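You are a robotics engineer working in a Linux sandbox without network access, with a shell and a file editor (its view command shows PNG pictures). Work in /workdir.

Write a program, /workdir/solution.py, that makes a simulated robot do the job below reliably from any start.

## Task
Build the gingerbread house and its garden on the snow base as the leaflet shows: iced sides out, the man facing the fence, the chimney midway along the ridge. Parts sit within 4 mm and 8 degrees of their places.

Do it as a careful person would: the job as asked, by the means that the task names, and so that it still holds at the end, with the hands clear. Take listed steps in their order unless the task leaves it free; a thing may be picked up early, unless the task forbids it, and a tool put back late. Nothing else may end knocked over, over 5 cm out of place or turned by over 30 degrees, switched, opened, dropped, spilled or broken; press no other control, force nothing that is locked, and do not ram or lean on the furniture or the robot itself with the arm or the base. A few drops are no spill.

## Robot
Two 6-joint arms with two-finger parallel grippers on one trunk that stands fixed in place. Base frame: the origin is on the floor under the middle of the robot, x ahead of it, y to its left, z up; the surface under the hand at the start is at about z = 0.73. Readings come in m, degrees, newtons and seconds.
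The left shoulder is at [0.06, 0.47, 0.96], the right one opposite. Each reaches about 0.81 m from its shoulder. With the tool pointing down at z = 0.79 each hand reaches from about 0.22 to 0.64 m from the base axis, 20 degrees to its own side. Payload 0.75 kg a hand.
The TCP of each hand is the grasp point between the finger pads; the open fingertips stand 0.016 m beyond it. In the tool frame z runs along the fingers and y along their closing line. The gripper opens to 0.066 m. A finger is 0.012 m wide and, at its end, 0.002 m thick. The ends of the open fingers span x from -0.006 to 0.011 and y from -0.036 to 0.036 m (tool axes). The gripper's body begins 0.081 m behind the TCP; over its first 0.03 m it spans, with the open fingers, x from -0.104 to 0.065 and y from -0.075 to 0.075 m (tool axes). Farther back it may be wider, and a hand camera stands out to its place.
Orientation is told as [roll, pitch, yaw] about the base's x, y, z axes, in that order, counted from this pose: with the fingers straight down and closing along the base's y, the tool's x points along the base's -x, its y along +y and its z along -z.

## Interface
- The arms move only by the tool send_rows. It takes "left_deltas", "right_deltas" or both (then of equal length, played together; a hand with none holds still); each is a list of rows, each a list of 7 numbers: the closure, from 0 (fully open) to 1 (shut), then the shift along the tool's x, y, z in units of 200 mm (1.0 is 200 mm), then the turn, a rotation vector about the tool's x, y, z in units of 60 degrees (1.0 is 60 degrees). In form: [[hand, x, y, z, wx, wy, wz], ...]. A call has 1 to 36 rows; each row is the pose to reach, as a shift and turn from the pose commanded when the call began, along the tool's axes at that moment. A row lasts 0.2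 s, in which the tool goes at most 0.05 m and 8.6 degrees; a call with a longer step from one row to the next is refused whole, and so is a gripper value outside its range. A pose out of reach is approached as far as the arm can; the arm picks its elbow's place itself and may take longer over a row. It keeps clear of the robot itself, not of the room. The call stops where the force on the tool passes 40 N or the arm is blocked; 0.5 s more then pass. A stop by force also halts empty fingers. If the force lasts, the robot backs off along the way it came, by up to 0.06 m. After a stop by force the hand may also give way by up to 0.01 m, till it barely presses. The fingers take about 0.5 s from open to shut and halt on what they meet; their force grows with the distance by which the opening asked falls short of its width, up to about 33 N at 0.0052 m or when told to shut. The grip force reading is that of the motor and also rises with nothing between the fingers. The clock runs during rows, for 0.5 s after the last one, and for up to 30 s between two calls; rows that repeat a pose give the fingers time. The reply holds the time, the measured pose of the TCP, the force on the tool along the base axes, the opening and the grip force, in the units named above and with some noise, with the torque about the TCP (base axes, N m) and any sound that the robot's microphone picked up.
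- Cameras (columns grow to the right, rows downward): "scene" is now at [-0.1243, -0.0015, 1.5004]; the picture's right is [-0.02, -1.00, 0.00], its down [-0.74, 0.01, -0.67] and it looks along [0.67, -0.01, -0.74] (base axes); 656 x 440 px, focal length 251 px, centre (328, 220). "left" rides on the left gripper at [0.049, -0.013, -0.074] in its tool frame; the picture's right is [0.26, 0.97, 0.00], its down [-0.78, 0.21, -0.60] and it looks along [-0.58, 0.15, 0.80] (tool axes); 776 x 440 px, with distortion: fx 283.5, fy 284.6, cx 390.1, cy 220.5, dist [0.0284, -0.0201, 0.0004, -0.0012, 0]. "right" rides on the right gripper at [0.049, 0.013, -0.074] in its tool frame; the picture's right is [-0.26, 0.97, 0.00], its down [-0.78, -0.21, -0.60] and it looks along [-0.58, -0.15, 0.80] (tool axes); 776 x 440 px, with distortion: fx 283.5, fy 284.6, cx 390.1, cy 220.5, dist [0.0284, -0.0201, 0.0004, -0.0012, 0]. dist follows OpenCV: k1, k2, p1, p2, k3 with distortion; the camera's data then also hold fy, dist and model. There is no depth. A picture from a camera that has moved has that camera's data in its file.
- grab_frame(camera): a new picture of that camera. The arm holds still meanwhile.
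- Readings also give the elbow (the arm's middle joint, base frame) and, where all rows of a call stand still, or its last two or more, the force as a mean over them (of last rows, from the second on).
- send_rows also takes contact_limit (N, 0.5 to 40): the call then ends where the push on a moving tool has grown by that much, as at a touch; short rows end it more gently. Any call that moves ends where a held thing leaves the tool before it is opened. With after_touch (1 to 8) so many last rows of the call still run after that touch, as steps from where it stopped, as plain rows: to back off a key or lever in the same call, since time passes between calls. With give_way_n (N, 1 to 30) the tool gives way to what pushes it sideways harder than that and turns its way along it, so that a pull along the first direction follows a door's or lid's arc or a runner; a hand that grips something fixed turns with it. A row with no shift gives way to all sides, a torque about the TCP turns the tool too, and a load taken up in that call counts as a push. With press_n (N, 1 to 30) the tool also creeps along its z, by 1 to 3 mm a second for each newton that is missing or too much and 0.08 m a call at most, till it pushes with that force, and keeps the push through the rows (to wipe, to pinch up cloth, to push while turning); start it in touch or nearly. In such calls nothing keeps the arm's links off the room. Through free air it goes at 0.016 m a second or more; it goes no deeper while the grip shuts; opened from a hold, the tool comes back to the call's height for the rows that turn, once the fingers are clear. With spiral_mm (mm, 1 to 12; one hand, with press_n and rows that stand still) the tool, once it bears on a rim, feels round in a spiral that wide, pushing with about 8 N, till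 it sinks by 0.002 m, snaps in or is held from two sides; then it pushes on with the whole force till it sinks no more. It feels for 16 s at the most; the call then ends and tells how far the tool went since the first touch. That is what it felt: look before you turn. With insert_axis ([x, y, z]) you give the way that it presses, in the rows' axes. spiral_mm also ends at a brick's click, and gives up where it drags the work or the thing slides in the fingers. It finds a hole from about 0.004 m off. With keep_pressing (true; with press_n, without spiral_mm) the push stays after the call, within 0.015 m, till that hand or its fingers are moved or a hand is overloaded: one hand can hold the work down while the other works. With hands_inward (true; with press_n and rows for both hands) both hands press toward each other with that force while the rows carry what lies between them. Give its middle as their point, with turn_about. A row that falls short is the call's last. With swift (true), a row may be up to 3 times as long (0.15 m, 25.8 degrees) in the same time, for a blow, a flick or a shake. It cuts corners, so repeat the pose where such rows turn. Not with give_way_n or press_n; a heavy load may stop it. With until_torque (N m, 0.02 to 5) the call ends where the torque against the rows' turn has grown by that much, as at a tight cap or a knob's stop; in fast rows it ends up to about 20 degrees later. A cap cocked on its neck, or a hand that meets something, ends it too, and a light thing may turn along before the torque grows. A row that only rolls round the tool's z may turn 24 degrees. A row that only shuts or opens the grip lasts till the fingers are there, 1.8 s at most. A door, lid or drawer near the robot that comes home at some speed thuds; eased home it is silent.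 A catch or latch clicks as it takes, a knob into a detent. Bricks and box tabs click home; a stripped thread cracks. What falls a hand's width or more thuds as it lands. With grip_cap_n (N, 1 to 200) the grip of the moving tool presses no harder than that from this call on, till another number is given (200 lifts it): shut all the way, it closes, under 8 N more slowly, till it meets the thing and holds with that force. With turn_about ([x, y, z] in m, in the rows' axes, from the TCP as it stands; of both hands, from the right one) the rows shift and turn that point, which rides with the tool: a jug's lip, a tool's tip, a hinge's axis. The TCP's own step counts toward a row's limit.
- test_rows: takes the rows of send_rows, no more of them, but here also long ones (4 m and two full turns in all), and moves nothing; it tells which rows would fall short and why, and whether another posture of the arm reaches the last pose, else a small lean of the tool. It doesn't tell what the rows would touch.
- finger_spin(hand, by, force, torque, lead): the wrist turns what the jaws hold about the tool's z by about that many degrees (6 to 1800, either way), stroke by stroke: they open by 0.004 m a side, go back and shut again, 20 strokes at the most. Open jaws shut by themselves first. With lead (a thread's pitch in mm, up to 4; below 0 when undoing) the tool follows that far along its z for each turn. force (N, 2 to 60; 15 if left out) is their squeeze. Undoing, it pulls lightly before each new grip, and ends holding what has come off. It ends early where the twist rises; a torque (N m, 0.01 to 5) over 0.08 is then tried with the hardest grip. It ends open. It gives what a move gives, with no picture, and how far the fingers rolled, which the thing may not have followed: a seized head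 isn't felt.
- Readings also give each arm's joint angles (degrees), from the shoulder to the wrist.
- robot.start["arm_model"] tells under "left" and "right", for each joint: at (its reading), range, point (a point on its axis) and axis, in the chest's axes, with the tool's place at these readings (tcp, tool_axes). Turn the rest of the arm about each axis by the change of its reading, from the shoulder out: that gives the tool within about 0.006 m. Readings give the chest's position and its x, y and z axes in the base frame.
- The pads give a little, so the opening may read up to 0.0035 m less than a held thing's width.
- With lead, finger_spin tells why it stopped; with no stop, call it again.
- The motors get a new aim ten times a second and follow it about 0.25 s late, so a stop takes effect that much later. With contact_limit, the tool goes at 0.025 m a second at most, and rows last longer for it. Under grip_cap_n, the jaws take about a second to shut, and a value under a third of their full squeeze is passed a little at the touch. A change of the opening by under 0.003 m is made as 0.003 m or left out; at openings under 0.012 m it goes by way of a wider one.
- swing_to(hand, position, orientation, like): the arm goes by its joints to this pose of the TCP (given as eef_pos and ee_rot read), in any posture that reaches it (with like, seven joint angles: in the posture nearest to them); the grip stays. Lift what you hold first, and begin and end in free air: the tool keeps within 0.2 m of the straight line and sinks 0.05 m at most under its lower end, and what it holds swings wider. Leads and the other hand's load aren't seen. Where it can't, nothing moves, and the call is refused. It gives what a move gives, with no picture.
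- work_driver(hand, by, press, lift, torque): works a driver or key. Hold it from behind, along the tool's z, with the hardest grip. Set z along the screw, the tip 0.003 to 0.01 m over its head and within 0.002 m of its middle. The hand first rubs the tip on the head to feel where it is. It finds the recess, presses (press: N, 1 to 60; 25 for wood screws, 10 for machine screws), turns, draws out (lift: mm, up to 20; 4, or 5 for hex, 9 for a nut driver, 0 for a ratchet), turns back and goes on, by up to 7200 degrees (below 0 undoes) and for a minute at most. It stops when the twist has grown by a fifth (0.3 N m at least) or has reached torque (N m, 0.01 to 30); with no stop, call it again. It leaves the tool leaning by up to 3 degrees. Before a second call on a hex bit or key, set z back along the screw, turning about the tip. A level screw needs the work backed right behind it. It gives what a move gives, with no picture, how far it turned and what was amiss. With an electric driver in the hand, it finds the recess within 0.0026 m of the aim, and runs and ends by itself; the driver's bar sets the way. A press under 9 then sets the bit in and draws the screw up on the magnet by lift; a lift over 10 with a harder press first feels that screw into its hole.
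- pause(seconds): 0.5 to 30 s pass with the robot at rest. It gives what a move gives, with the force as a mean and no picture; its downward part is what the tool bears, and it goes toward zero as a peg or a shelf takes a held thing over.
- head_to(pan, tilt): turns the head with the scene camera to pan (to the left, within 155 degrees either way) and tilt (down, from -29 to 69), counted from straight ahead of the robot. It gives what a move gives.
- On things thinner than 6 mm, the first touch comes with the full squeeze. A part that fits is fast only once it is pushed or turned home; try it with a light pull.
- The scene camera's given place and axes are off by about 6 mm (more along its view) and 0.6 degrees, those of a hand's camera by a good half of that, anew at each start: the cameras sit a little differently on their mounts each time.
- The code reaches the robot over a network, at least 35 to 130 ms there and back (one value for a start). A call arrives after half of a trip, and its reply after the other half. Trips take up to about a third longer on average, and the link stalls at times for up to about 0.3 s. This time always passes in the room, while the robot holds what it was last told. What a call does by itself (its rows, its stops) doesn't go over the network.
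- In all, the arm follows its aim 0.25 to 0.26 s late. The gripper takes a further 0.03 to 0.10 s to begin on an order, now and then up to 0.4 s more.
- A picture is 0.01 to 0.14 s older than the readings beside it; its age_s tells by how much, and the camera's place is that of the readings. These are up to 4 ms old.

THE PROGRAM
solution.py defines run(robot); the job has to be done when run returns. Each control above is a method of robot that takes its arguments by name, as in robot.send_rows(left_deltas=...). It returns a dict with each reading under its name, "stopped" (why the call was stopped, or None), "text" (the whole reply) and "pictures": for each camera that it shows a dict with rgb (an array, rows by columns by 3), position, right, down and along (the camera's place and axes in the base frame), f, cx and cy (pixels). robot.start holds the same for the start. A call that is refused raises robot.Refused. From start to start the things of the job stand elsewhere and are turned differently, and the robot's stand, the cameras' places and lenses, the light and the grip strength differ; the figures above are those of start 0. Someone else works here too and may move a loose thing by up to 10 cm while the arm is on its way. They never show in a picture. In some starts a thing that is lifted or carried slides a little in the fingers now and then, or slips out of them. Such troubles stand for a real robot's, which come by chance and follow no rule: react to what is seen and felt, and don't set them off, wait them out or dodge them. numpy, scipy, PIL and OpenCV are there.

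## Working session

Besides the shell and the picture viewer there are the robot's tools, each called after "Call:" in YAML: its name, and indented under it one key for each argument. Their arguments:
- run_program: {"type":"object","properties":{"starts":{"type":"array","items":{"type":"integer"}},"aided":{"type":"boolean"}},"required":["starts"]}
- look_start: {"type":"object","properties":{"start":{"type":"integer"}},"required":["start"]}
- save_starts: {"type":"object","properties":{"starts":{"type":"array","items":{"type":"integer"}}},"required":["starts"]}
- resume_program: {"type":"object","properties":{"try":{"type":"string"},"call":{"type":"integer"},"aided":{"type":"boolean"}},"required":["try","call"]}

Start 0 reads:
t: 0.0
left_eef_pos: [0.3203, 0.1487, 1.0332]
left_ee_rot: [0.7, 0.6, -0.2]
left_contact_force: [0.5, 0.4, 0.5]
left_ft_torque: [0.02, 0.02, 0.04]
left_opening: 0.066
left_gripper_force: 0.0
left_joint angles: [51.0, 11.2, 0.0, 80.7, 0.0, 89.1, 50.8]
left_elbow: [0.134, 0.379, 1.243]
right_eef_pos: [0.3599, -0.2121, 1.0404]
right_ee_rot: [-0.5, 0.6, 0.3]
right_contact_force: [0.3, -1.1, 0.7]
right_ft_torque: [0.01, 0.03, 0.0]
right_opening: 0.066
right_gripper_force: 0.0
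right_joint angles: [40.7, 7.6, 0.0, 84.2, 0.0, 89.1, 40.4]
right_elbow: [0.1349, -0.406, 1.2501]
chest position: [-0.0, 0.0001, 0.9599]
chest axes: [[1.0, -0.0004, 0.0], [0.0004, 1.0, 0.0], [0.0, 0.0, 1.0]]
head pan, tilt: [-1.1, 48.0]
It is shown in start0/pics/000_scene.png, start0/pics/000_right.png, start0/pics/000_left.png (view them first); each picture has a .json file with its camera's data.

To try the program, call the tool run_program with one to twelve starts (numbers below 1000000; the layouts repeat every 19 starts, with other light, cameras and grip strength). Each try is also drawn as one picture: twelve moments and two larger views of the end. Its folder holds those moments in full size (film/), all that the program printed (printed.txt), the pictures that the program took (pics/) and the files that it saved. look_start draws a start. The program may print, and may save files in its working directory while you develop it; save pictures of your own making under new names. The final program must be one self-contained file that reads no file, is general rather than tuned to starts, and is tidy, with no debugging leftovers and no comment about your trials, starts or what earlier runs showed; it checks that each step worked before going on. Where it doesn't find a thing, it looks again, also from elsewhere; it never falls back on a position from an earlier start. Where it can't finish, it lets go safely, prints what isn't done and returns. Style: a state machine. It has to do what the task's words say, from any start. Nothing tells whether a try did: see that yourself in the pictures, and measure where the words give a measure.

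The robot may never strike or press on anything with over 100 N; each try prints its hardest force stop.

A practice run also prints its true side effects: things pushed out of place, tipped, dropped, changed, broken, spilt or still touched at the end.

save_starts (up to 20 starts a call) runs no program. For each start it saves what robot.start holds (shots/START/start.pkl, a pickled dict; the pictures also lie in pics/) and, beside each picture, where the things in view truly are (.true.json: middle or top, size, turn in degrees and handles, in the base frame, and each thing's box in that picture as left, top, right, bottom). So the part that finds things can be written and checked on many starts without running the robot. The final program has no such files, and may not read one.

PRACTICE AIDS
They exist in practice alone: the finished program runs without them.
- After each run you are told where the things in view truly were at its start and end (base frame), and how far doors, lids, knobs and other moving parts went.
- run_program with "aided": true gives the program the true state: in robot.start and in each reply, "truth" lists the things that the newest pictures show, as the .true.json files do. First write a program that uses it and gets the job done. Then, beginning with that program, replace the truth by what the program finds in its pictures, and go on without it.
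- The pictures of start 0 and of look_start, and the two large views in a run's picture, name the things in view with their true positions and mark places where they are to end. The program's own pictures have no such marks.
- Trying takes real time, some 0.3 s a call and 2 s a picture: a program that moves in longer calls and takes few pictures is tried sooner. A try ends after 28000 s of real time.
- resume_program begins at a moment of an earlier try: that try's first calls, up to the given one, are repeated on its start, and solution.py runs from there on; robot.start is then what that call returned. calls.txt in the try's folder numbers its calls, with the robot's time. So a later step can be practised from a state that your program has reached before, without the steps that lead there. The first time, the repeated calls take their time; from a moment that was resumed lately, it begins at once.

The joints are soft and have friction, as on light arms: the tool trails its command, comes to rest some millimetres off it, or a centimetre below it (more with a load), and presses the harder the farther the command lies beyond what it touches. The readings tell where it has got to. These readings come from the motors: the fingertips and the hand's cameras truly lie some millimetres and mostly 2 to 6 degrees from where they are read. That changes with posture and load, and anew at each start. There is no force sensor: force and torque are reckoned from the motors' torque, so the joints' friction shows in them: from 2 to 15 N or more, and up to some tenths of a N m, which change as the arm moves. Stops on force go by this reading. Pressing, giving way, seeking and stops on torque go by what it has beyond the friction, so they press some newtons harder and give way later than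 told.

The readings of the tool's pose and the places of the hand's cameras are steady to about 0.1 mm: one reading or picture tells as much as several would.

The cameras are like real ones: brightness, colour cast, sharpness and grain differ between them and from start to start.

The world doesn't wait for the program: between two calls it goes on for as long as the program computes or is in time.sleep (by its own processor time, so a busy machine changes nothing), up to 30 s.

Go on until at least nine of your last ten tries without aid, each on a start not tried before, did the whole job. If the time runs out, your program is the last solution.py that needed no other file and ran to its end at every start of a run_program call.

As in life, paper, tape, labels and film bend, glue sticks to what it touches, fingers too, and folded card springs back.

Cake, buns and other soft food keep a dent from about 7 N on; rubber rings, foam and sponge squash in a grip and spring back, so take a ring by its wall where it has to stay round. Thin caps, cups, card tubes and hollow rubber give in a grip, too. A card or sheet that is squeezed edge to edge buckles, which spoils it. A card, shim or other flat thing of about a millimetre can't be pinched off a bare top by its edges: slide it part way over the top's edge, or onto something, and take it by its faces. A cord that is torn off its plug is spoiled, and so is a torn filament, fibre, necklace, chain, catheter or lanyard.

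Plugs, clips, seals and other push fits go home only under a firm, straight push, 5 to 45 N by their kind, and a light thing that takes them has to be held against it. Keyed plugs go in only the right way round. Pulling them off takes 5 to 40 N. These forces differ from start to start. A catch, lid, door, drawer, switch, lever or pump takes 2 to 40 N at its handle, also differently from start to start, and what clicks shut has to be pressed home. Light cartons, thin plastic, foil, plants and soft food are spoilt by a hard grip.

```bash
cd /workdir; ls -laR . | head -50; cat start0/pics/*.json; nproc; python3 -V; pip list 2>/dev/null | head -50
```

```text
.:
total 16
drwxr-xr-x  4 agent agent 4096 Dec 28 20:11 .
drwxr-xr-x 22 root  root  4096 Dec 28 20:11 ..
drwxr-xr-x  2 agent agent 4096 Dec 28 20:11 pics
drwxr-xr-x  3 agent agent 4096 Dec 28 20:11 start0

./pics:
total 8
drwxr-xr-x 2 agent agent 4096 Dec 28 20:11 .
drwxr-xr-x 4 agent agent 4096 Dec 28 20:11 ..

./start0:
total 12
drwxr-xr-x 3 agent agent 4096 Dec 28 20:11 .
drwxr-xr-x 4 agent agent 4096 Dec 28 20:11 ..
drwxr-xr-x 2 agent agent 4096 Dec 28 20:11 pics

./start0/pics:
total 1432
drwxr-xr-x 2 agent agent   4096 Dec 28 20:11 .
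drwxr-xr-x 3 agent agent   4096 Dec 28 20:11 ..
-rw-r--r-- 1 agent agent    276 Jan  1  1970 000_left.json
-rw-r--r-- 1 agent agent 547082 Jan  1  1970 000_left.png
-rw-r--r-- 1 agent agent    280 Jan  1  1970 000_right.json
-rw-r--r-- 1 agent agent 421157 Jan  1  1970 000_right.png
-rw-r--r-- 1 agent agent    200 Jan  1  1970 000_scene.json
-rw-r--r-- 1 agent agent 472020 Jan  1  1970 000_scene.png
{"position": [0.2726, 0.1352, 1.1073], "right": [-0.254, 0.9671, 0.0132], "down": [0.7825, 0.1974, 0.5906], "along": [0.5685, 0.1604, -0.8069], "f": 283.5, "cx": 390.1, "cy": 220.5, "fy": 284.6, "dist": [0.0284, -0.0201, 0.0004, -0.0012, 0], "model": "radial", "age_s": 0.098}{"position": [0.3118, -0.1989, 1.1147], "right": [0.2501, 0.9681, -0.0136], "down": [0.7838, -0.1942, 0.5898], "along": [0.5684, -0.1582, -0.8073], "f": 283.5, "cx": 390.1, "cy": 220.5, "fy": 284.6, "dist": [0.0284, -0.0201, 0.0004, -0.0012, 0], "model": "radial", "age_s": 0.088}{"position": [-0.1243, -0.0015, 1.5004], "right": [-0.0189, -0.9998, 0.0], "down": [-0.7433, 0.014, -0.6688], "along": [0.6687, -0.0126, -0.7434], "f": 251.2, "cx": 328.0, "cy": 220.0, "age_s": 0.078}2
Python 3.13.15
```

View /workdir/start0/pics/000_scene.png

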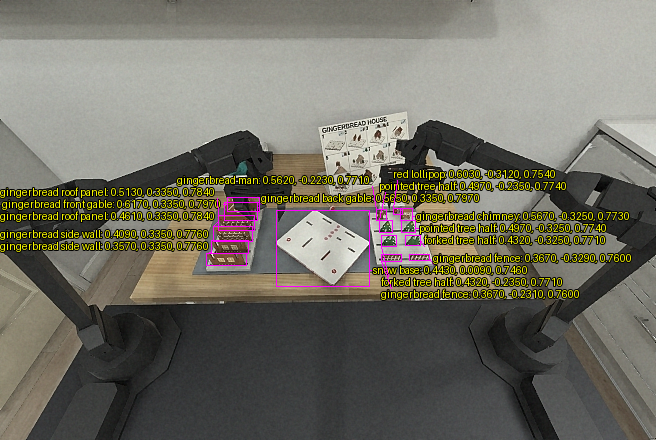

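View /workdir/start0/pics/000_right.png

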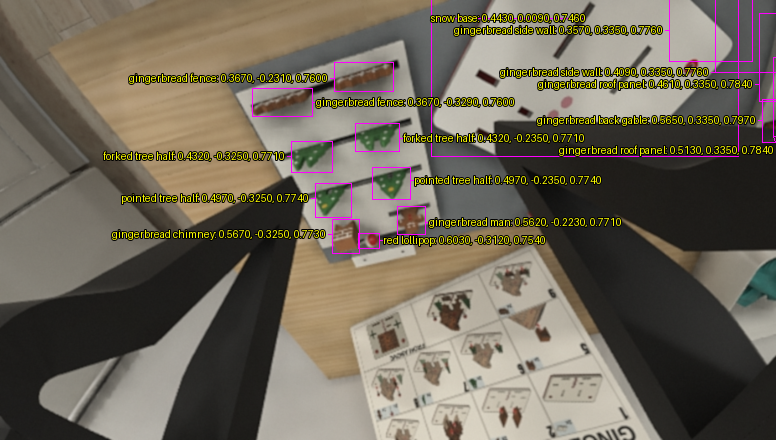

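View /workdir/start0/pics/000_left.png

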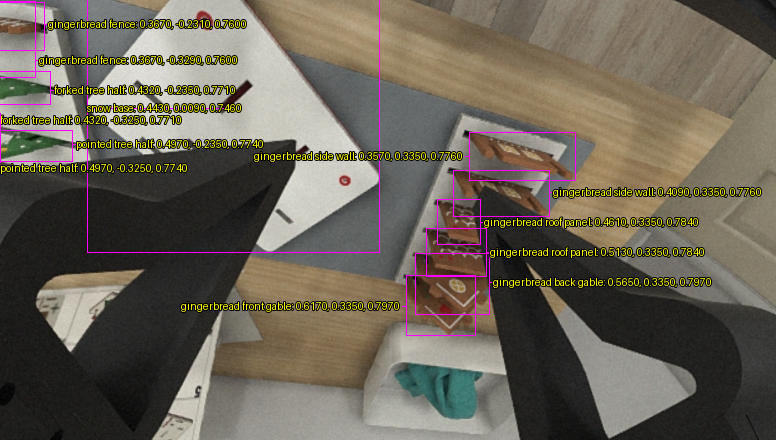

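Call:
save_starts:
  starts: [0,1,2,3,4,5,6,7,8,9,10,11,12,13,14,15,16,17,18]

```text
shots/0: start.pkl, pics/000_scene.true.json, pics/000_right.true.json, pics/000_left.true.json
shots/1: start.pkl, pics/000_scene.true.json, pics/000_right.true.json, pics/000_left.true.json
shots/2: start.pkl, pics/000_scene.true.json, pics/000_right.true.json, pics/000_left.true.json
shots/3: start.pkl, pics/000_scene.true.json, pics/000_right.true.json, pics/000_left.true.json
shots/4: start.pkl, pics/000_scene.true.json, pics/000_right.true.json, pics/000_left.true.json
shots/5: start.pkl, pics/000_scene.true.json, pics/000_right.true.json, pics/000_left.true.json
shots/6: start.pkl, pics/000_scene.true.json, pics/000_right.true.json, pics/000_left.true.json
shots/7: start.pkl, pics/000_scene.true.json, pics/000_right.true.json, pics/000_left.true.json
shots/8: start.pkl, pics/000_scene.true.json, pics/000_right.true.json, pics/000_left.true.json
shots/9: start.pkl, pics/000_scene.true.json, pics/000_right.true.json, pics/000_left.true.json
shots/10: start.pkl, pics/000_scene.true.json, pics/000_right.true.json, pics/000_left.true.json
shots/11: start.pkl, pics/000_scene.true.json, pics/000_right.true.json, pics/000_left.true.json
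shots/12: start.pkl, pics/000_scene.true.json, pics/000_right.true.json, pics/000_left.true.json
shots/13: start.pkl, pics/000_scene.true.json, pics/000_right.true.json, pics/000_left.true.json
shots/14: start.pkl, pics/000_scene.true.json, pics/000_right.true.json, pics/000_left.true.json
shots/15: start.pkl, pics/000_scene.true.json, pics/000_right.true.json, pics/000_left.true.json
shots/16: start.pkl, pics/000_scene.true.json, pics/000_right.true.json, pics/000_left.true.json
shots/17: start.pkl, pics/000_scene.true.json, pics/000_right.true.json, pics/000_left.true.json
shots/18: start.pkl, pics/000_scene.true.json, pics/000_right.true.json, pics/000_left.true.json
```

```bash
cd /workdir; python3 -c "
import numpy, scipy, cv2, PIL
print(numpy.__version__, scipy.__version__, cv2.__version__, PIL.__version__)"; free -g; df -h /workdir; python3 -c "import matplotlib; print(matplotlib.__version__)"; which gcc g++
```

```text
2.3.5 1.16.1 4.12.0 12.3.0
               total        used        free      shared  buff/cache   available
Mem:               3           0           3           0           0           3
Swap:              0           0           0
Filesystem      Size  Used Avail Use% Mounted on
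/dev/vda        252G  1.4G   80G   2% /Traceback (most recent call last):
  File "<string>", line 1, in <module>
    import matplotlib; print(matplotlib.__version__)
    ^^^^^^^^^^^^^^^^^
ModuleNotFoundError: No module named 'matplotlib'
which: no gcc in (/usr/local/sbin:/usr/local/bin:/usr/sbin:/usr/bin:/sbin:/bin)
which: no g++ in (/usr/local/sbin:/usr/local/bin:/usr/sbin:/usr/bin:/sbin:/bin)
```

```bash
cd /workdir; ls -R shots/0; cat shots/0/pics/000_scene.true.json; echo; python3 -c "
import pickle
s=pickle.load(open('shots/0/start.pkl','rb'))
for k,v in s.items():
    if k=='pictures':
        for c,p in v.items(): print(c,{a:(b if a!='rgb' else b.shape) for a,b in p.items()})
    else: print(k,':',v)
"
```

```text
shots/0:
pics
start.pkl

shots/0/pics:
000_left.json
000_left.png
000_left.true.json
000_right.json
000_right.png
000_right.true.json
000_scene.json
000_scene.png
000_scene.true.json
{"time_s": 0.0, "things": [{"name": "snow base", "centre": [0.443, 0.009, 0.746], "size": [0.276, 0.224, 0.016], "yaw": 50.0, "tilt": 0, "foot_top_z": [0.738, 0.754], "box": [276, 210, 369, 286]}, {"name": "gingerbread side wall", "centre": [0.357, 0.335, 0.776], "size": [0.112, 0.007, 0.077], "yaw": -90.0, "tilt": 0, "foot_top_z": [0.738, 0.815], "box": [206, 253, 246, 265]}, {"name": "gingerbread side wall", "centre": [0.409, 0.335, 0.776], "size": [0.112, 0.007, 0.077], "yaw": -90.0, "tilt": 0, "foot_top_z": [0.738, 0.815], "box": [211, 240, 248, 253]}, {"name": "gingerbread front gable", "centre": [0.617, 0.335, 0.797], "size": [0.12, 0.007, 0.118], "yaw": -90.0, "tilt": 0, "foot_top_z": [0.738, 0.856], "box": [227, 197, 259, 211]}, {"name": "gingerbread back gable", "centre": [0.565, 0.335, 0.797], "size": [0.12, 0.007, 0.118], "yaw": -90.0, "tilt": 0, "foot_top_z": [0.738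, 0.856], "box": [224, 202, 257, 220]}, {"name": "gingerbread roof panel", "centre": [0.461, 0.335, 0.784], "size": [0.116, 0.007, 0.092], "yaw": -90.0, "tilt": 0, "foot_top_z": [0.738, 0.83], "box": [213, 226, 252, 241]}, {"name": "gingerbread roof panel", "centre": [0.513, 0.335, 0.784], "size": [0.116, 0.007, 0.092], "yaw": -90.0, "tilt": 0, "foot_top_z": [0.738, 0.83], "box": [218, 215, 254, 230]}, {"name": "gingerbread chimney", "centre": [0.567, -0.325, 0.773], "size": [0.032, 0.024, 0.042], "yaw": -89.0, "tilt": 0, "foot_top_z": [0.752, 0.794], "box": [400, 208, 412, 220]}, {"name": "forked tree half", "centre": [0.432, -0.235, 0.771], "size": [0.056, 0.007, 0.066], "yaw": -90.0, "tilt": 0, "foot_top_z": [0.738, 0.804], "box": [381, 235, 396, 246]}, {"name": "pointed tree half", "centre": [0.497, -0.235, 0.774], "size": [0.056, 0.007, 0.072], "yaw": -90.0, "tilt": 0, "foot_top_z": [0.738, 0.81], "box": [379, 220, 392, 232]}, {"name": "forked tree half", "centre": [0.432, -0.325, 0.771], "size": [0.056, 0.007, 0.066], "yaw": -90.0, "tilt": 0, "foot_top_z": [0.738, 0.804], "box": [405, 235, 420, 245]}, {"name": "pointed tree half", "centre": [0.497, -0.325, 0.774], "size": [0.056, 0.007, 0.072], "yaw": -90.0, "tilt": 0, "foot_top_z": [0.738, 0.81], "box": [401, 220, 415, 232]}, {"name": "gingerbread fence", "centre": [0.367, -0.231, 0.76], "size": [0.065, 0.007, 0.044], "yaw": -90.0, "tilt": 0, "foot_top_z": [0.738, 0.782], "box": [381, 254, 401, 261]}, {"name": "gingerbread fence", "centre": [0.367, -0.329, 0.76], "size": [0.065, 0.007, 0.044], "yaw": -90.0, "tilt": 0, "foot_top_z": [0.738, 0.782], "box": [409, 254, 429, 260]}, {"name": "gingerbread man", "centre": [0.562, -0.223, 0.771], "size": [0.039, 0.007, 0.067], "yaw": -90.0, "tilt": 0, "foot_top_z": [0.738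, 0.805], "box": [376, 209, 386, 220]}, {"name": "red lollipop", "centre": [0.603, -0.312, 0.754], "size": [0.023, 0.022, 0.069], "yaw": -153.0, "tilt": 65, "foot_top_z": [0.73, 0.778], "box": [393, 208, 402, 214]}]}
stopped : None
text : t: 0.0
left_eef_pos: [0.3203, 0.1487, 1.0332]
left_ee_rot: [0.7, 0.6, -0.2]
left_contact_force: [0.5, 0.4, 0.5]
left_ft_torque: [0.02, 0.02, 0.04]
left_opening: 0.066
left_gripper_force: 0.0
left_joint angles: [51.0, 11.2, 0.0, 80.7, 0.0, 89.1, 50.8]
left_elbow: [0.134, 0.379, 1.243]
right_eef_pos: [0.3599, -0.2121, 1.0404]
right_ee_rot: [-0.5, 0.6, 0.3]
right_contact_force: [0.3, -1.1, 0.7]
right_ft_torque: [0.01, 0.03, 0.0]
right_opening: 0.066
right_gripper_force: 0.0
right_joint angles: [40.7, 7.6, 0.0, 84.2, 0.0, 89.1, 40.4]
right_elbow: [0.1349, -0.406, 1.2501]
chest position: [-0.0, 0.0001, 0.9599]
chest axes: [[1.0, -0.0004, 0.0], [0.0004, 1.0, 0.0], [0.0, 0.0, 1.0]]
head pan, tilt: [-1.1, 48.0]
t : 0.0
left_eef_pos : [0.3203, 0.1487, 1.0332]
left_ee_rot : [0.7, 0.6, -0.2]
left_contact_force : [0.5, 0.4, 0.5]
left_ft_torque : [0.02, 0.02, 0.04]
left_opening : 0.066
left_gripper_force : 0.0
left_joint angles : [51.0, 11.2, 0.0, 80.7, 0.0, 89.1, 50.8]
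left_elbow : [0.134, 0.379, 1.243]
right_eef_pos : [0.3599, -0.2121, 1.0404]
right_ee_rot : [-0.5, 0.6, 0.3]
right_contact_force : [0.3, -1.1, 0.7]
right_ft_torque : [0.01, 0.03, 0.0]
right_opening : 0.066
right_gripper_force : 0.0
right_joint angles : [40.7, 7.6, 0.0, 84.2, 0.0, 89.1, 40.4]
right_elbow : [0.1349, -0.406, 1.2501]
chest position : [-0.0, 0.0001, 0.9599]
chest axes : [[1.0, -0.0004, 0.0], [0.0004, 1.0, 0.0], [0.0, 0.0, 1.0]]
head pan, tilt : [-1.1, 48.0]
scene {'position': array([-1.2430e-01, -1.5000e-03,  1.5004e+00]), 'right': array([-0.0189, -0.9998,  0.    ]), 'down': array([-0.7433,  0.014 , -0.6688]), 'along': array([ 0.6687, -0.0126, -0.7434]), 'f': 251.2, 'cx': 328.0, 'cy': 220.0, 'age_s': 0.078, 'rgb': (440, 656, 3)}
right {'position': array([ 0.3118, -0.1989,  1.1147]), 'right': array([ 0.2501,  0.9681, -0.0136]), 'down': array([ 0.7838, -0.1942,  0.5898]), 'along': array([ 0.5684, -0.1582, -0.8073]), 'f': 283.5, 'cx': 390.1, 'cy': 220.5, 'fy': 284.6, 'dist': array([ 0.0284, -0.0201,  0.0004, -0.0012,  0.    ]), 'model': 'radial', 'age_s': 0.088, 'rgb': (440, 776, 3)}
left {'position': array([0.2726, 0.1352, 1.1073]), 'right': array([-0.254 ,  0.9671,  0.0132]), 'down': array([0.7825, 0.1974, 0.5906]), 'along': array([ 0.5685,  0.1604, -0.8069]), 'f': 283.5, 'cx': 390.1, 'cy': 220.5, 'fy': 284.6, 'dist': array([ 0.0284, -0.0201,  0.0004, -0.0012,  0.    ]), 'model': 'radial', 'age_s': 0.098, 'rgb': (440, 776, 3)}
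arm_model : {'left': {'at': [50.96, 11.21, 0.0, 80.66, 0.01, 89.07, 50.77], 'range': [[-175.0, 175.0], [-104.0, 70.0], [0.0, 0.0], [2.0, 178.0], [-175.0, 175.0], [-105.0, 126.0], [-175.0, 175.0]], 'point': [[0.06, 0.47, -0.048], [0.06, 0.47, 0.0], [0.06, 0.47, 0.0], [0.1335, 0.3793, 0.2827], [0.2594, 0.2241, 0.2762], [0.3224, 0.1464, 0.2729], [0.3213, 0.1477, 0.1682]], 'axis': [[0.0, 0.0, -1.0], [0.7768, 0.6298, 0.0], [0.0, 0.0, 0.0], [0.7768, 0.6298, 0.0], [-0.6295, 0.7763, 0.0326], [0.7767, 0.6298, -0.0002], [0.0105, -0.0126, 0.9999]], 'slides': [False, False, False, False, False, False, False], 'tcp': [0.3203, 0.1489, 0.0732], 'tool_axes': [[-1.0, 0.0025, 0.0097], [0.0026, 0.9999, 0.0126], [-0.0097, 0.0126, -0.9999]]}, 'right': {'at': [40.71, 7.58, 0.0, 84.2, 0.02, 89.07, 40.36], 'range': [[-175.0, 175.0], [-104.0, 70.0], [0.0, 0.0], [2.0, 178.0], [-175.0, 175.0], [-105.0, 126.0], [-175.0, 175.0]], 'point': [[0.06, -0.47, -0.0481], [0.06, -0.47, 0.0], [0.06, -0.47, 0.0], [0.1347, -0.4057, 0.2895], [0.2862, -0.2753, 0.2833], [0.362, -0.2101, 0.2802], [0.3608, -0.2111, 0.1755]], 'axis': [[0.0, 0.0, 1.0], [-0.6523, 0.758, 0.0], [0.0, 0.0, 0.0], [-0.6523, 0.758, 0.0], [0.7576, 0.652, -0.031], [-0.6523, 0.758, 0.0004], [-0.0114, -0.0093, -0.9999]], 'slides': [False, False, False, False, False, False, False], 'tcp': [0.3598, -0.212, 0.0805], 'tool_axes': [[-0.9999, -0.0054, 0.0107], [-0.0055, 0.9999, -0.0092], [-0.0106, -0.0093, -0.9999]]}}
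```

```bash
cd /workdir; mkdir -p tmp; python3 -c "
import pickle, numpy as np, cv2
ims=[]
for i in range(19):
    s=pickle.load(open(f'shots/{i}/start.pkl','rb'))
    im=s['pictures']['scene']['rgb'][90:320,150:510]
    im=cv2.resize(im,None,fx=1.4,fy=1.4,interpolation=cv2.INTER_CUBIC)
    cv2.putText(im,str(i),(5,20),0,0.7,(255,0,0),2)
    ims.append(im)
ims.append(ims[0]*0)
g=np.vstack([np.hstack(ims[r*4:r*4+4]) for r in range(5)])
cv2.imwrite('tmp/all.png',g[:,:,::-1])
"
```

```text
(no output)
```

View /workdir/tmp/all.png

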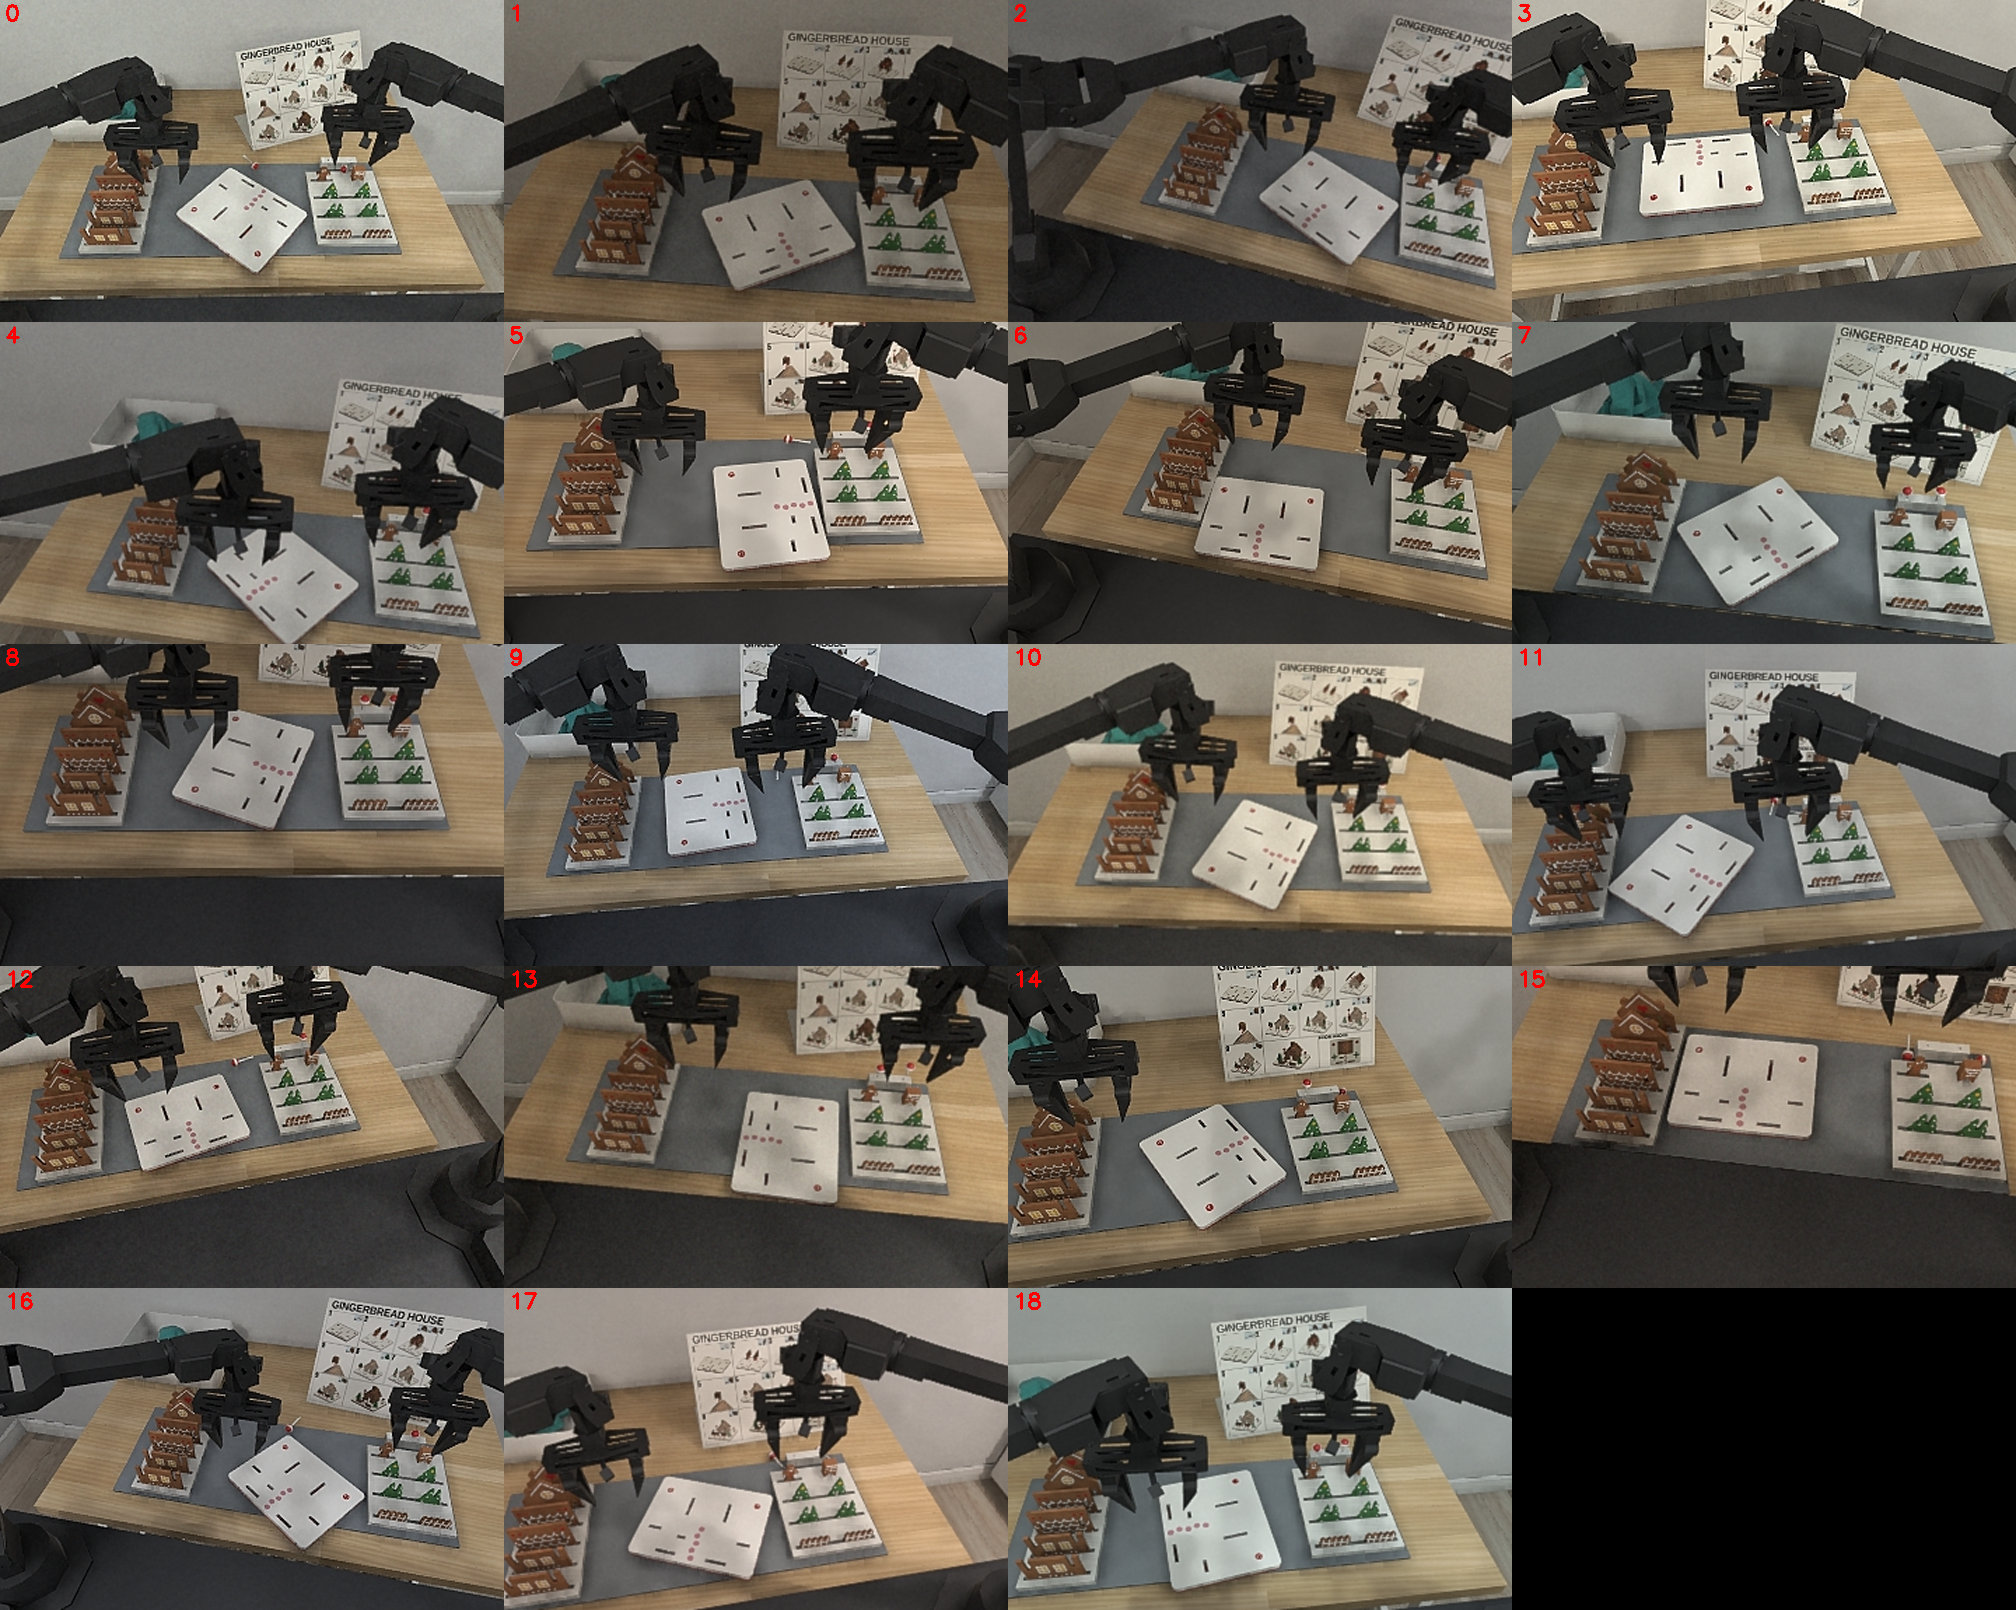

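```bash
cd /workdir; python3 -c "
import json
for i in range(19):
    T={}
    for c in ['scene','left','right']:
        for t in json.load(open(f'shots/{i}/pics/000_{c}.true.json'))['things']:
            T[(t['name'],tuple(t['centre']))]=t
    print('---',i)
    for t in T.values():
        if 'lolli' in t['name'] or 'snow' in t['name'] or 'front' in t['name'] or 'man' in t['name'] or 'chim' in t['name'] or not any(w in t['name'] for w in ['ginger','tree']):
            print('  ',t['name'],t['centre'],t['size'],t['yaw'],t['tilt'],t['foot_top_z'], {k:v for k,v in t.items() if k not in ('name','centre','size','yaw','tilt','foot_top_z','box')} or '')
"
```

```text
--- 0
   snow base [0.443, 0.009, 0.746] [0.276, 0.224, 0.016] 50.0 0 [0.738, 0.754] 
   gingerbread front gable [0.617, 0.335, 0.797] [0.12, 0.007, 0.118] -90.0 0 [0.738, 0.856] 
   gingerbread chimney [0.567, -0.325, 0.773] [0.032, 0.024, 0.042] -89.0 0 [0.752, 0.794] 
   gingerbread man [0.562, -0.223, 0.771] [0.039, 0.007, 0.067] -90.0 0 [0.738, 0.805] 
   red lollipop [0.603, -0.312, 0.754] [0.023, 0.022, 0.069] -153.0 65 [0.73, 0.778] 
--- 1
   snow base [0.52, 0.006, 0.746] [0.276, 0.224, 0.016] -64.0 0 [0.738, 0.754] 
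   gingerbread front gable [0.667, 0.335, 0.797] [0.12, 0.007, 0.118] -90.0 0 [0.738, 0.856] 
   gingerbread chimney [0.617, -0.325, 0.773] [0.032, 0.024, 0.042] -90.0 0 [0.752, 0.794] 
   gingerbread man [0.612, -0.223, 0.771] [0.039, 0.007, 0.067] -90.0 0 [0.738, 0.805] 
   red lollipop [0.689, -0.209, 0.741] [0.023, 0.022, 0.069] 91.0 90 [0.73, 0.752] 
--- 2
   snow base [0.449, -0.002, 0.746] [0.276, 0.224, 0.016] -117.0 0 [0.738, 0.754] 
   gingerbread front gable [0.617, 0.335, 0.797] [0.12, 0.007, 0.118] -90.0 0 [0.738, 0.856] 
   gingerbread chimney [0.567, -0.325, 0.773] [0.032, 0.024, 0.042] -90.0 0 [0.752, 0.794] 
   gingerbread man [0.562, -0.223, 0.771] [0.039, 0.007, 0.067] -90.0 0 [0.738, 0.805] 
   red lollipop [0.629, -0.315, 0.772] [0.023, 0.022, 0.069] -90.0 0 [0.738, 0.807] 
--- 3
   snow base [0.546, 0.036, 0.746] [0.276, 0.224, 0.016] 90.0 0 [0.738, 0.754] 
   gingerbread front gable [0.669, 0.327, 0.797] [0.12, 0.007, 0.118] -90.0 0 [0.738, 0.856] 
   gingerbread chimney [0.617, -0.333, 0.773] [0.032, 0.024, 0.042] -90.0 0 [0.752, 0.794] 
   gingerbread man [0.612, -0.231, 0.771] [0.039, 0.007, 0.067] -90.0 0 [0.738, 0.805] 
   red lollipop [0.679, -0.323, 0.772] [0.023, 0.022, 0.069] -90.0 0 [0.738, 0.807] 
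--- 4
   snow base [0.471, 0.028, 0.746] [0.276, 0.224, 0.016] -131.0 0 [0.738, 0.754] 
   gingerbread front gable [0.667, 0.335, 0.797] [0.12, 0.007, 0.118] -90.0 0 [0.738, 0.856] 
   gingerbread chimney [0.617, -0.325, 0.773] [0.032, 0.024, 0.042] -90.0 0 [0.752, 0.794] 
   gingerbread man [0.612, -0.223, 0.771] [0.039, 0.007, 0.067] -90.0 0 [0.738, 0.805] 
   red lollipop [0.679, -0.315, 0.772] [0.023, 0.022, 0.069] -90.0 0 [0.738, 0.807] 
--- 5
   snow base [0.412, -0.055, 0.746] [0.276, 0.224, 0.016] 6.0 0 [0.738, 0.754] 
   gingerbread front gable [0.617, 0.335, 0.797] [0.12, 0.007, 0.118] -90.0 0 [0.738, 0.856] 
   gingerbread chimney [0.567, -0.325, 0.773] [0.032, 0.024, 0.042] -90.0 0 [0.752, 0.794] 
   gingerbread man [0.562, -0.223, 0.771] [0.039, 0.007, 0.067] -90.0 0 [0.738, 0.805] 
   red lollipop [0.629, -0.315, 0.772] [0.023, 0.022, 0.069] -90.0 0 [0.738, 0.807] 
--- 6
   snow base [0.371, 0.117, 0.746] [0.276, 0.224, 0.016] -88.0 0 [0.738, 0.754] 
   gingerbread front gable [0.617, 0.335, 0.797] [0.12, 0.007, 0.118] -90.0 0 [0.738, 0.856] 
   gingerbread chimney [0.567, -0.325, 0.773] [0.032, 0.024, 0.042] -90.0 0 [0.752, 0.794] 
   gingerbread man [0.562, -0.223, 0.771] [0.039, 0.007, 0.067] -90.0 0 [0.738, 0.805] 
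   red lollipop [0.629, -0.315, 0.772] [0.023, 0.022, 0.069] -90.0 0 [0.738, 0.807] 
--- 7
   snow base [0.4, 0.073, 0.746] [0.276, 0.224, 0.016] -50.0 0 [0.738, 0.754] 
   gingerbread front gable [0.517, 0.335, 0.797] [0.12, 0.007, 0.118] -90.0 0 [0.738, 0.856] 
   gingerbread chimney [0.467, -0.325, 0.773] [0.032, 0.024, 0.042] -90.0 0 [0.752, 0.794] 
   gingerbread man [0.462, -0.223, 0.771] [0.039, 0.007, 0.067] -90.0 0 [0.738, 0.805] 
   red lollipop [0.529, -0.315, 0.772] [0.023, 0.022, 0.069] -90.0 0 [0.738, 0.807] 
--- 8
   snow base [0.489, 0.014, 0.746] [0.276, 0.224, 0.016] -22.0 0 [0.738, 0.754] 
   gingerbread front gable [0.617, 0.335, 0.797] [0.12, 0.007, 0.118] -90.0 0 [0.738, 0.856] 
   gingerbread chimney [0.567, -0.325, 0.773] [0.032, 0.024, 0.042] -90.0 0 [0.752, 0.794] 
   gingerbread man [0.562, -0.223, 0.771] [0.039, 0.007, 0.067] -90.0 0 [0.738, 0.805] 
   red lollipop [0.629, -0.315, 0.772] [0.023, 0.022, 0.069] -90.0 0 [0.738, 0.807] 
--- 9
   snow base [0.5, 0.067, 0.746] [0.276, 0.224, 0.016] 6.0 0 [0.738, 0.754] 
   gingerbread front gable [0.617, 0.335, 0.797] [0.12, 0.007, 0.118] -90.0 0 [0.738, 0.856] 
   gingerbread chimney [0.567, -0.325, 0.773] [0.032, 0.024, 0.042] -90.0 0 [0.752, 0.794] 
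   gingerbread man [0.562, -0.223, 0.771] [0.039, 0.007, 0.067] -90.0 0 [0.738, 0.805] 
   red lollipop [0.649, -0.316, 0.759] [0.023, 0.022, 0.069] 101.0 34 [0.722, 0.796] 
--- 10
   snow base [0.434, 0.023, 0.746] [0.276, 0.224, 0.016] -25.0 0 [0.738, 0.754] 
   gingerbread front gable [0.617, 0.335, 0.797] [0.12, 0.007, 0.118] -90.0 0 [0.738, 0.856] 
   gingerbread chimney [0.567, -0.325, 0.773] [0.032, 0.024, 0.042] -90.0 0 [0.752, 0.794] 
   gingerbread man [0.562, -0.223, 0.771] [0.039, 0.007, 0.067] -90.0 0 [0.738, 0.805] 
   red lollipop [0.629, -0.315, 0.772] [0.023, 0.022, 0.069] -90.0 0 [0.738, 0.807] 
--- 11
   snow base [0.449, 0.089, 0.746] [0.276, 0.224, 0.016] -38.0 0 [0.738, 0.754] 
   gingerbread front gable [0.617, 0.335, 0.797] [0.12, 0.007, 0.118] -90.0 0 [0.738, 0.856] 
   gingerbread chimney [0.567, -0.325, 0.773] [0.032, 0.024, 0.042] -90.0 0 [0.752, 0.794] 
   gingerbread man [0.562, -0.223, 0.771] [0.039, 0.007, 0.067] -90.0 0 [0.738, 0.805] 
   red lollipop [0.644, -0.148, 0.741] [0.023, 0.022, 0.069] -108.0 90 [0.725, 0.756] 
--- 12
   snow base [0.444, 0.048, 0.746] [0.276, 0.224, 0.016] -80.0 0 [0.738, 0.754] 
   gingerbread front gable [0.617, 0.335, 0.797] [0.12, 0.007, 0.118] -90.0 0 [0.738, 0.856] 
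   gingerbread chimney [0.567, -0.325, 0.773] [0.032, 0.024, 0.042] -90.0 0 [0.752, 0.794] 
   gingerbread man [0.562, -0.223, 0.771] [0.039, 0.007, 0.067] -90.0 0 [0.738, 0.805] 
   red lollipop [0.629, -0.315, 0.772] [0.023, 0.022, 0.069] -90.0 0 [0.738, 0.807] 
--- 13
   snow base [0.366, -0.037, 0.746] [0.276, 0.224, 0.016] 178.0 0 [0.738, 0.754] 
   gingerbread front gable [0.567, 0.335, 0.797] [0.12, 0.007, 0.118] -90.0 0 [0.738, 0.856] 
   gingerbread chimney [0.517, -0.325, 0.773] [0.032, 0.024, 0.042] -90.0 0 [0.752, 0.794] 
   gingerbread man [0.512, -0.223, 0.771] [0.039, 0.007, 0.067] -90.0 0 [0.738, 0.805] 
   red lollipop [0.594, -0.324, 0.772] [0.023, 0.022, 0.069] 41.0 0 [0.738, 0.807] 
--- 14
   snow base [0.464, 0.005, 0.746] [0.276, 0.224, 0.016] 27.0 0 [0.738, 0.754] 
   gingerbread front gable [0.617, 0.335, 0.797] [0.12, 0.007, 0.118] -90.0 0 [0.738, 0.856] 
   gingerbread chimney [0.567, -0.325, 0.773] [0.032, 0.024, 0.042] -90.0 0 [0.752, 0.794] 
   gingerbread man [0.562, -0.223, 0.771] [0.039, 0.007, 0.067] -90.0 0 [0.738, 0.805] 
   red lollipop [0.629, -0.25, 0.772] [0.023, 0.022, 0.069] -90.0 0 [0.738, 0.807] 
--- 15
   snow base [0.401, 0.109, 0.746] [0.276, 0.224, 0.016] -90.0 0 [0.738, 0.754] 
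   gingerbread front gable [0.517, 0.335, 0.797] [0.12, 0.007, 0.118] -90.0 0 [0.738, 0.856] 
   gingerbread chimney [0.467, -0.325, 0.773] [0.032, 0.024, 0.042] -90.0 0 [0.752, 0.794] 
   gingerbread man [0.462, -0.223, 0.771] [0.039, 0.007, 0.067] -90.0 0 [0.738, 0.805] 
   red lollipop [0.514, -0.342, 0.749] [0.023, 0.022, 0.069] 13.0 90 [0.738, 0.76] 
--- 16
   snow base [0.419, 0.002, 0.746] [0.276, 0.224, 0.016] -128.0 0 [0.738, 0.754] 
   gingerbread front gable [0.616, 0.335, 0.797] [0.12, 0.007, 0.118] -90.0 0 [0.738, 0.856] 
   gingerbread chimney [0.569, -0.325, 0.773] [0.032, 0.024, 0.042] -90.0 0 [0.752, 0.794] 
   gingerbread man [0.563, -0.223, 0.771] [0.039, 0.007, 0.067] -90.0 0 [0.738, 0.805] 
   red lollipop [0.649, -0.311, 0.759] [0.023, 0.022, 0.069] 86.0 34 [0.722, 0.796] 
--- 17
   snow base [0.42, -0.001, 0.746] [0.276, 0.224, 0.016] -113.0 0 [0.738, 0.754] 
   gingerbread front gable [0.567, 0.335, 0.797] [0.12, 0.007, 0.118] -90.0 0 [0.738, 0.856] 
   gingerbread chimney [0.517, -0.325, 0.773] [0.032, 0.024, 0.042] -90.0 0 [0.752, 0.794] 
   gingerbread man [0.512, -0.223, 0.771] [0.039, 0.007, 0.067] -90.0 0 [0.738, 0.805] 
   red lollipop [0.593, -0.341, 0.741] [0.023, 0.022, 0.069] 118.0 90 [0.73, 0.752] 
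--- 18
   snow base [0.451, 0.016, 0.746] [0.276, 0.224, 0.016] -172.0 0 [0.738, 0.754] 
   gingerbread front gable [0.617, 0.335, 0.797] [0.12, 0.007, 0.118] -90.0 0 [0.738, 0.856] 
   gingerbread chimney [0.567, -0.325, 0.773] [0.032, 0.024, 0.042] -90.0 0 [0.752, 0.794] 
   gingerbread man [0.562, -0.223, 0.771] [0.039, 0.007, 0.067] -90.0 0 [0.738, 0.805] 
   red lollipop [0.629, -0.315, 0.772] [0.023, 0.022, 0.069] -90.0 0 [0.738, 0.807] 
```

Call:
look_start:
  start: 14

```text
t: 0.0
left_eef_pos: [0.3201, 0.1505, 1.0671]
left_ee_rot: [0.7, 0.6, -0.3]
left_contact_force: [-0.4, 0.1, 0.0]
left_ft_torque: [0.01, 0.0, 0.02]
left_opening: 0.066
left_gripper_force: 0.0
left_joint angles: [50.9, 11.0, 0.0, 74.4, 0.1, 95.4, 50.6]
left_elbow: [0.1329, 0.3799, 1.2429]
right_eef_pos: [0.3159, -0.7275, 1.0517]
right_ee_rot: [1.2, 1.2, -0.2]
right_contact_force: [0.4, -0.1, 0.7]
right_ft_torque: [0.01, 0.02, -0.03]
right_opening: 0.066
right_gripper_force: 0.2
right_joint angles: [-45.1, 1.8, 0.0, 89.5, 0.0, 90.4, -45.0]
right_elbow: [0.108, -0.5188, 1.2578]
chest position: [-0.0001, -0.0, 0.9601]
chest axes: [[1.0, -0.0004, 0.0], [0.0004, 1.0, 0.0], [0.0, 0.0, 1.0]]
head pan, tilt: [-8.6, 50.3]
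pictures: runs/002_start14/pics/000_scene.png, runs/002_start14/pics/000_right.png, runs/002_start14/pics/000_left.png
```

View /workdir/runs/002_start14/pics/000_scene.png

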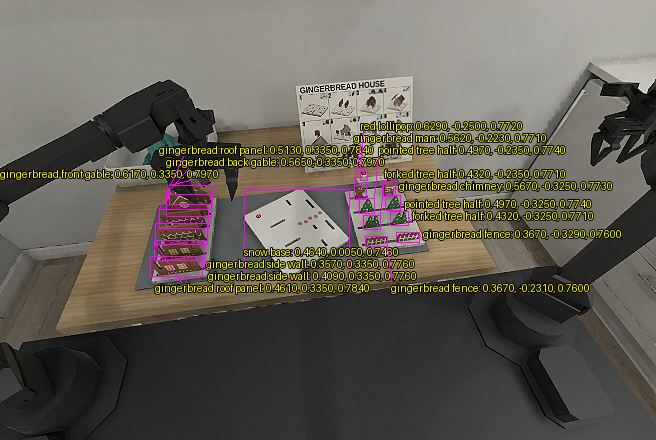

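```bash
cd /workdir; python3 -c "
import pickle, numpy as np
for i in range(19):
    s=pickle.load(open(f'shots/{i}/start.pkl','rb'))
    print(i,s['left_eef_pos'],s['left_ee_rot'],s['right_eef_pos'],s['right_ee_rot'],s['chest position'],np.round(np.degrees(np.arctan2(s['chest axes'][0][1],s['chest axes'][0][0])),1),s['head pan, tilt'],s['pictures']['scene']['position'],s['pictures']['scene']['f'],s['pictures']['left']['f'],s['pictures']['right']['f'], s['arm_model']['left']['point'][1])
"
```

```text
0 [0.3203, 0.1487, 1.0332] [0.7, 0.6, -0.2] [0.3599, -0.2121, 1.0404] [-0.5, 0.6, 0.3] [-0.0, 0.0001, 0.9599] -0.0 [-1.1, 48.0] [-1.2430e-01 -1.5000e-03  1.5004e+00] 251.2 283.5 283.5 [0.06, 0.47, 0.0]
1 [0.335, 0.1115, 1.0516] [0.8, 0.6, -0.3] [0.3166, -0.1566, 1.0705] [-0.6, 0.5, 0.2] [-0.0001, 0.0, 0.96] -0.0 [4.2, 43.9] [-0.1208  0.0064  1.5065] 320.2 283.5 283.5 [0.06, 0.47, 0.0]
2 [0.3382, 0.0989, 1.0319] [0.6, 0.7, -0.4] [0.3859, -0.1571, 0.9759] [-0.7, 0.7, 0.2] [0.0001, 0.0001, 0.96] -0.0 [15.8, 50.4] [-0.1296  0.0219  1.4971] 264.5 283.5 283.5 [0.06, 0.47, 0.0]
3 [0.3309, 0.1247, 1.0406] [0.8, 0.5, -0.2] [0.3302, -0.1227, 1.0427] [-0.8, 0.7, 0.2] [-0.0, 0.0001, 0.9601] 0.0 [-7.5, 50.0] [-0.1269 -0.0105  1.4977] 296.6 283.5 283.5 [0.06, 0.47, 0.0]
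4 [0.2712, 0.1007, 1.0576] [0.8, 0.4, -0.2] [0.3221, -0.1441, 1.0627] [-0.7, 0.5, 0.2] [-0.0001, 0.0001, 0.9601] -0.0 [8.3, 42.4] [-0.1203  0.0128  1.5089] 296.5 283.5 283.5 [0.06, 0.47, 0.0]
5 [0.33, 0.1256, 0.9858] [0.8, 0.5, -0.2] [0.3118, -0.166, 1.06] [-0.6, 0.6, 0.2] [-0.0002, -0.0001, 0.9602] -0.0 [-1.2, 53.0] [-0.1294 -0.0015  1.4935] 295.3 283.5 283.5 [0.06, 0.47, 0.0]
6 [0.3319, 0.1207, 1.0466] [0.8, 0.5, -0.2] [0.3305, -0.1222, 1.0025] [-0.7, 0.6, 0.2] [-0.0, -0.0001, 0.9602] 0.0 [12.4, 53.3] [-0.1315  0.0165  1.4931] 271.1 283.5 283.5 [0.06, 0.47, 0.0]
7 [0.3333, 0.1172, 1.054] [0.7, 0.5, -0.2] [0.3744, -0.1833, 0.9803] [-0.6, 0.6, 0.2] [-0.0, 0.0, 0.96] -0.0 [7.1, 50.0] [-0.1268  0.0101  1.4977] 307.3 283.5 283.5 [0.06, 0.47, 0.0]
8 [0.3381, 0.0992, 0.9871] [0.7, 0.5, -0.3] [0.378, -0.176, 0.9767] [-0.6, 0.6, 0.2] [-0.0001, 0.0, 0.9598] -0.0 [-0.3, 58.2] [-1.3520e-01 -3.0000e-04  1.4868e+00] 317.4 283.5 283.5 [0.06, 0.47, 0.0]
9 [0.3206, 0.1491, 1.063] [0.7, 0.5, -0.2] [0.2757, -0.085, 1.0656] [-0.7, 0.5, 0.2] [-0.0001, 0.0, 0.96] -0.0 [-4.2, 53.4] [-0.13   -0.0056  1.493 ] 249.8 283.5 283.5 [0.06, 0.47, 0.0]
10 [0.33, 0.1243, 1.045] [0.6, 0.7, -0.2] [0.3321, -0.1174, 1.0014] [-0.7, 0.6, 0.2] [0.0, 0.0001, 0.9601] -0.0 [1.1, 49.8] [-0.126   0.0016  1.498 ] 260.3 283.5 283.5 [0.06, 0.47, 0.0]
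11 [0.363, 0.2048, 0.9924] [0.5, 0.7, -0.2] [0.2728, -0.0944, 1.0564] [-0.7, 0.4, 0.2] [0.0, 0.0, 0.9602] -0.0 [-6.9, 47.3] [-0.1243 -0.01    1.5015] 280.7 283.5 283.5 [0.06, 0.47, 0.0]
12 [0.275, 0.0883, 1.0565] [0.8, 0.4, -0.2] [0.3086, -0.1718, 1.061] [-0.6, 0.5, 0.2] [-0.0, -0.0001, 0.96] -0.0 [-12.3, 57.5] [-0.1361 -0.0154  1.4876] 254.6 283.5 283.5 [0.06, 0.47, 0.0]
13 [0.3237, 0.1404, 1.0398] [0.6, 0.7, -0.2] [0.3549, -0.2192, 1.0105] [-0.4, 0.6, 0.1] [-0.0001, 0.0001, 0.9601] -0.0 [5.1, 57.0] [-0.1341  0.0066  1.4882] 272.6 283.5 283.5 [0.06, 0.47, 0.0]
14 [0.3201, 0.1505, 1.0671] [0.7, 0.6, -0.3] [0.3159, -0.7275, 1.0517] [1.2, 1.2, -0.2] [-0.0001, -0.0, 0.9601] -0.0 [-8.6, 50.3] [-0.1275 -0.0119  1.4972] 298.8 283.5 283.5 [0.06, 0.47, 0.0]
15 [0.3207, 0.1483, 1.0422] [0.7, 0.6, -0.2] [0.3238, -0.1401, 1.0428] [-0.7, 0.6, 0.2] [0.0001, 0.0001, 0.96] -0.0 [7.5, 61.8] [-0.1403  0.0089  1.4823] 323.1 283.5 283.5 [0.06, 0.47, 0.0]
16 [0.3289, 0.1282, 0.9854] [0.6, 0.5, -0.2] [0.3669, -0.1984, 1.0079] [-0.7, 0.7, 0.1] [0.0001, -0.0001, 0.96] -0.0 [10.6, 51.4] [-0.129   0.0146  1.4956] 257.1 283.5 283.5 [0.06, 0.47, 0.0]
17 [0.3264, 0.1334, 0.9953] [0.7, 0.7, -0.3] [0.3091, -0.1716, 1.0579] [-0.7, 0.4, 0.1] [0.0002, 0.0001, 0.9601] -0.0 [-9.3, 46.4] [-0.1239 -0.0136  1.5028] 289.7 283.5 283.5 [0.06, 0.47, 0.0]
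18 [0.2752, 0.0881, 1.0506] [0.9, 0.4, -0.2] [0.3126, -0.1644, 1.0523] [-0.7, 0.5, 0.2] [-0.0, 0.0, 0.96] -0.0 [-6.8, 46.0] [-0.1231 -0.0101  1.5034] 303.1 283.5 283.5 [0.06, 0.47, 0.0]
```

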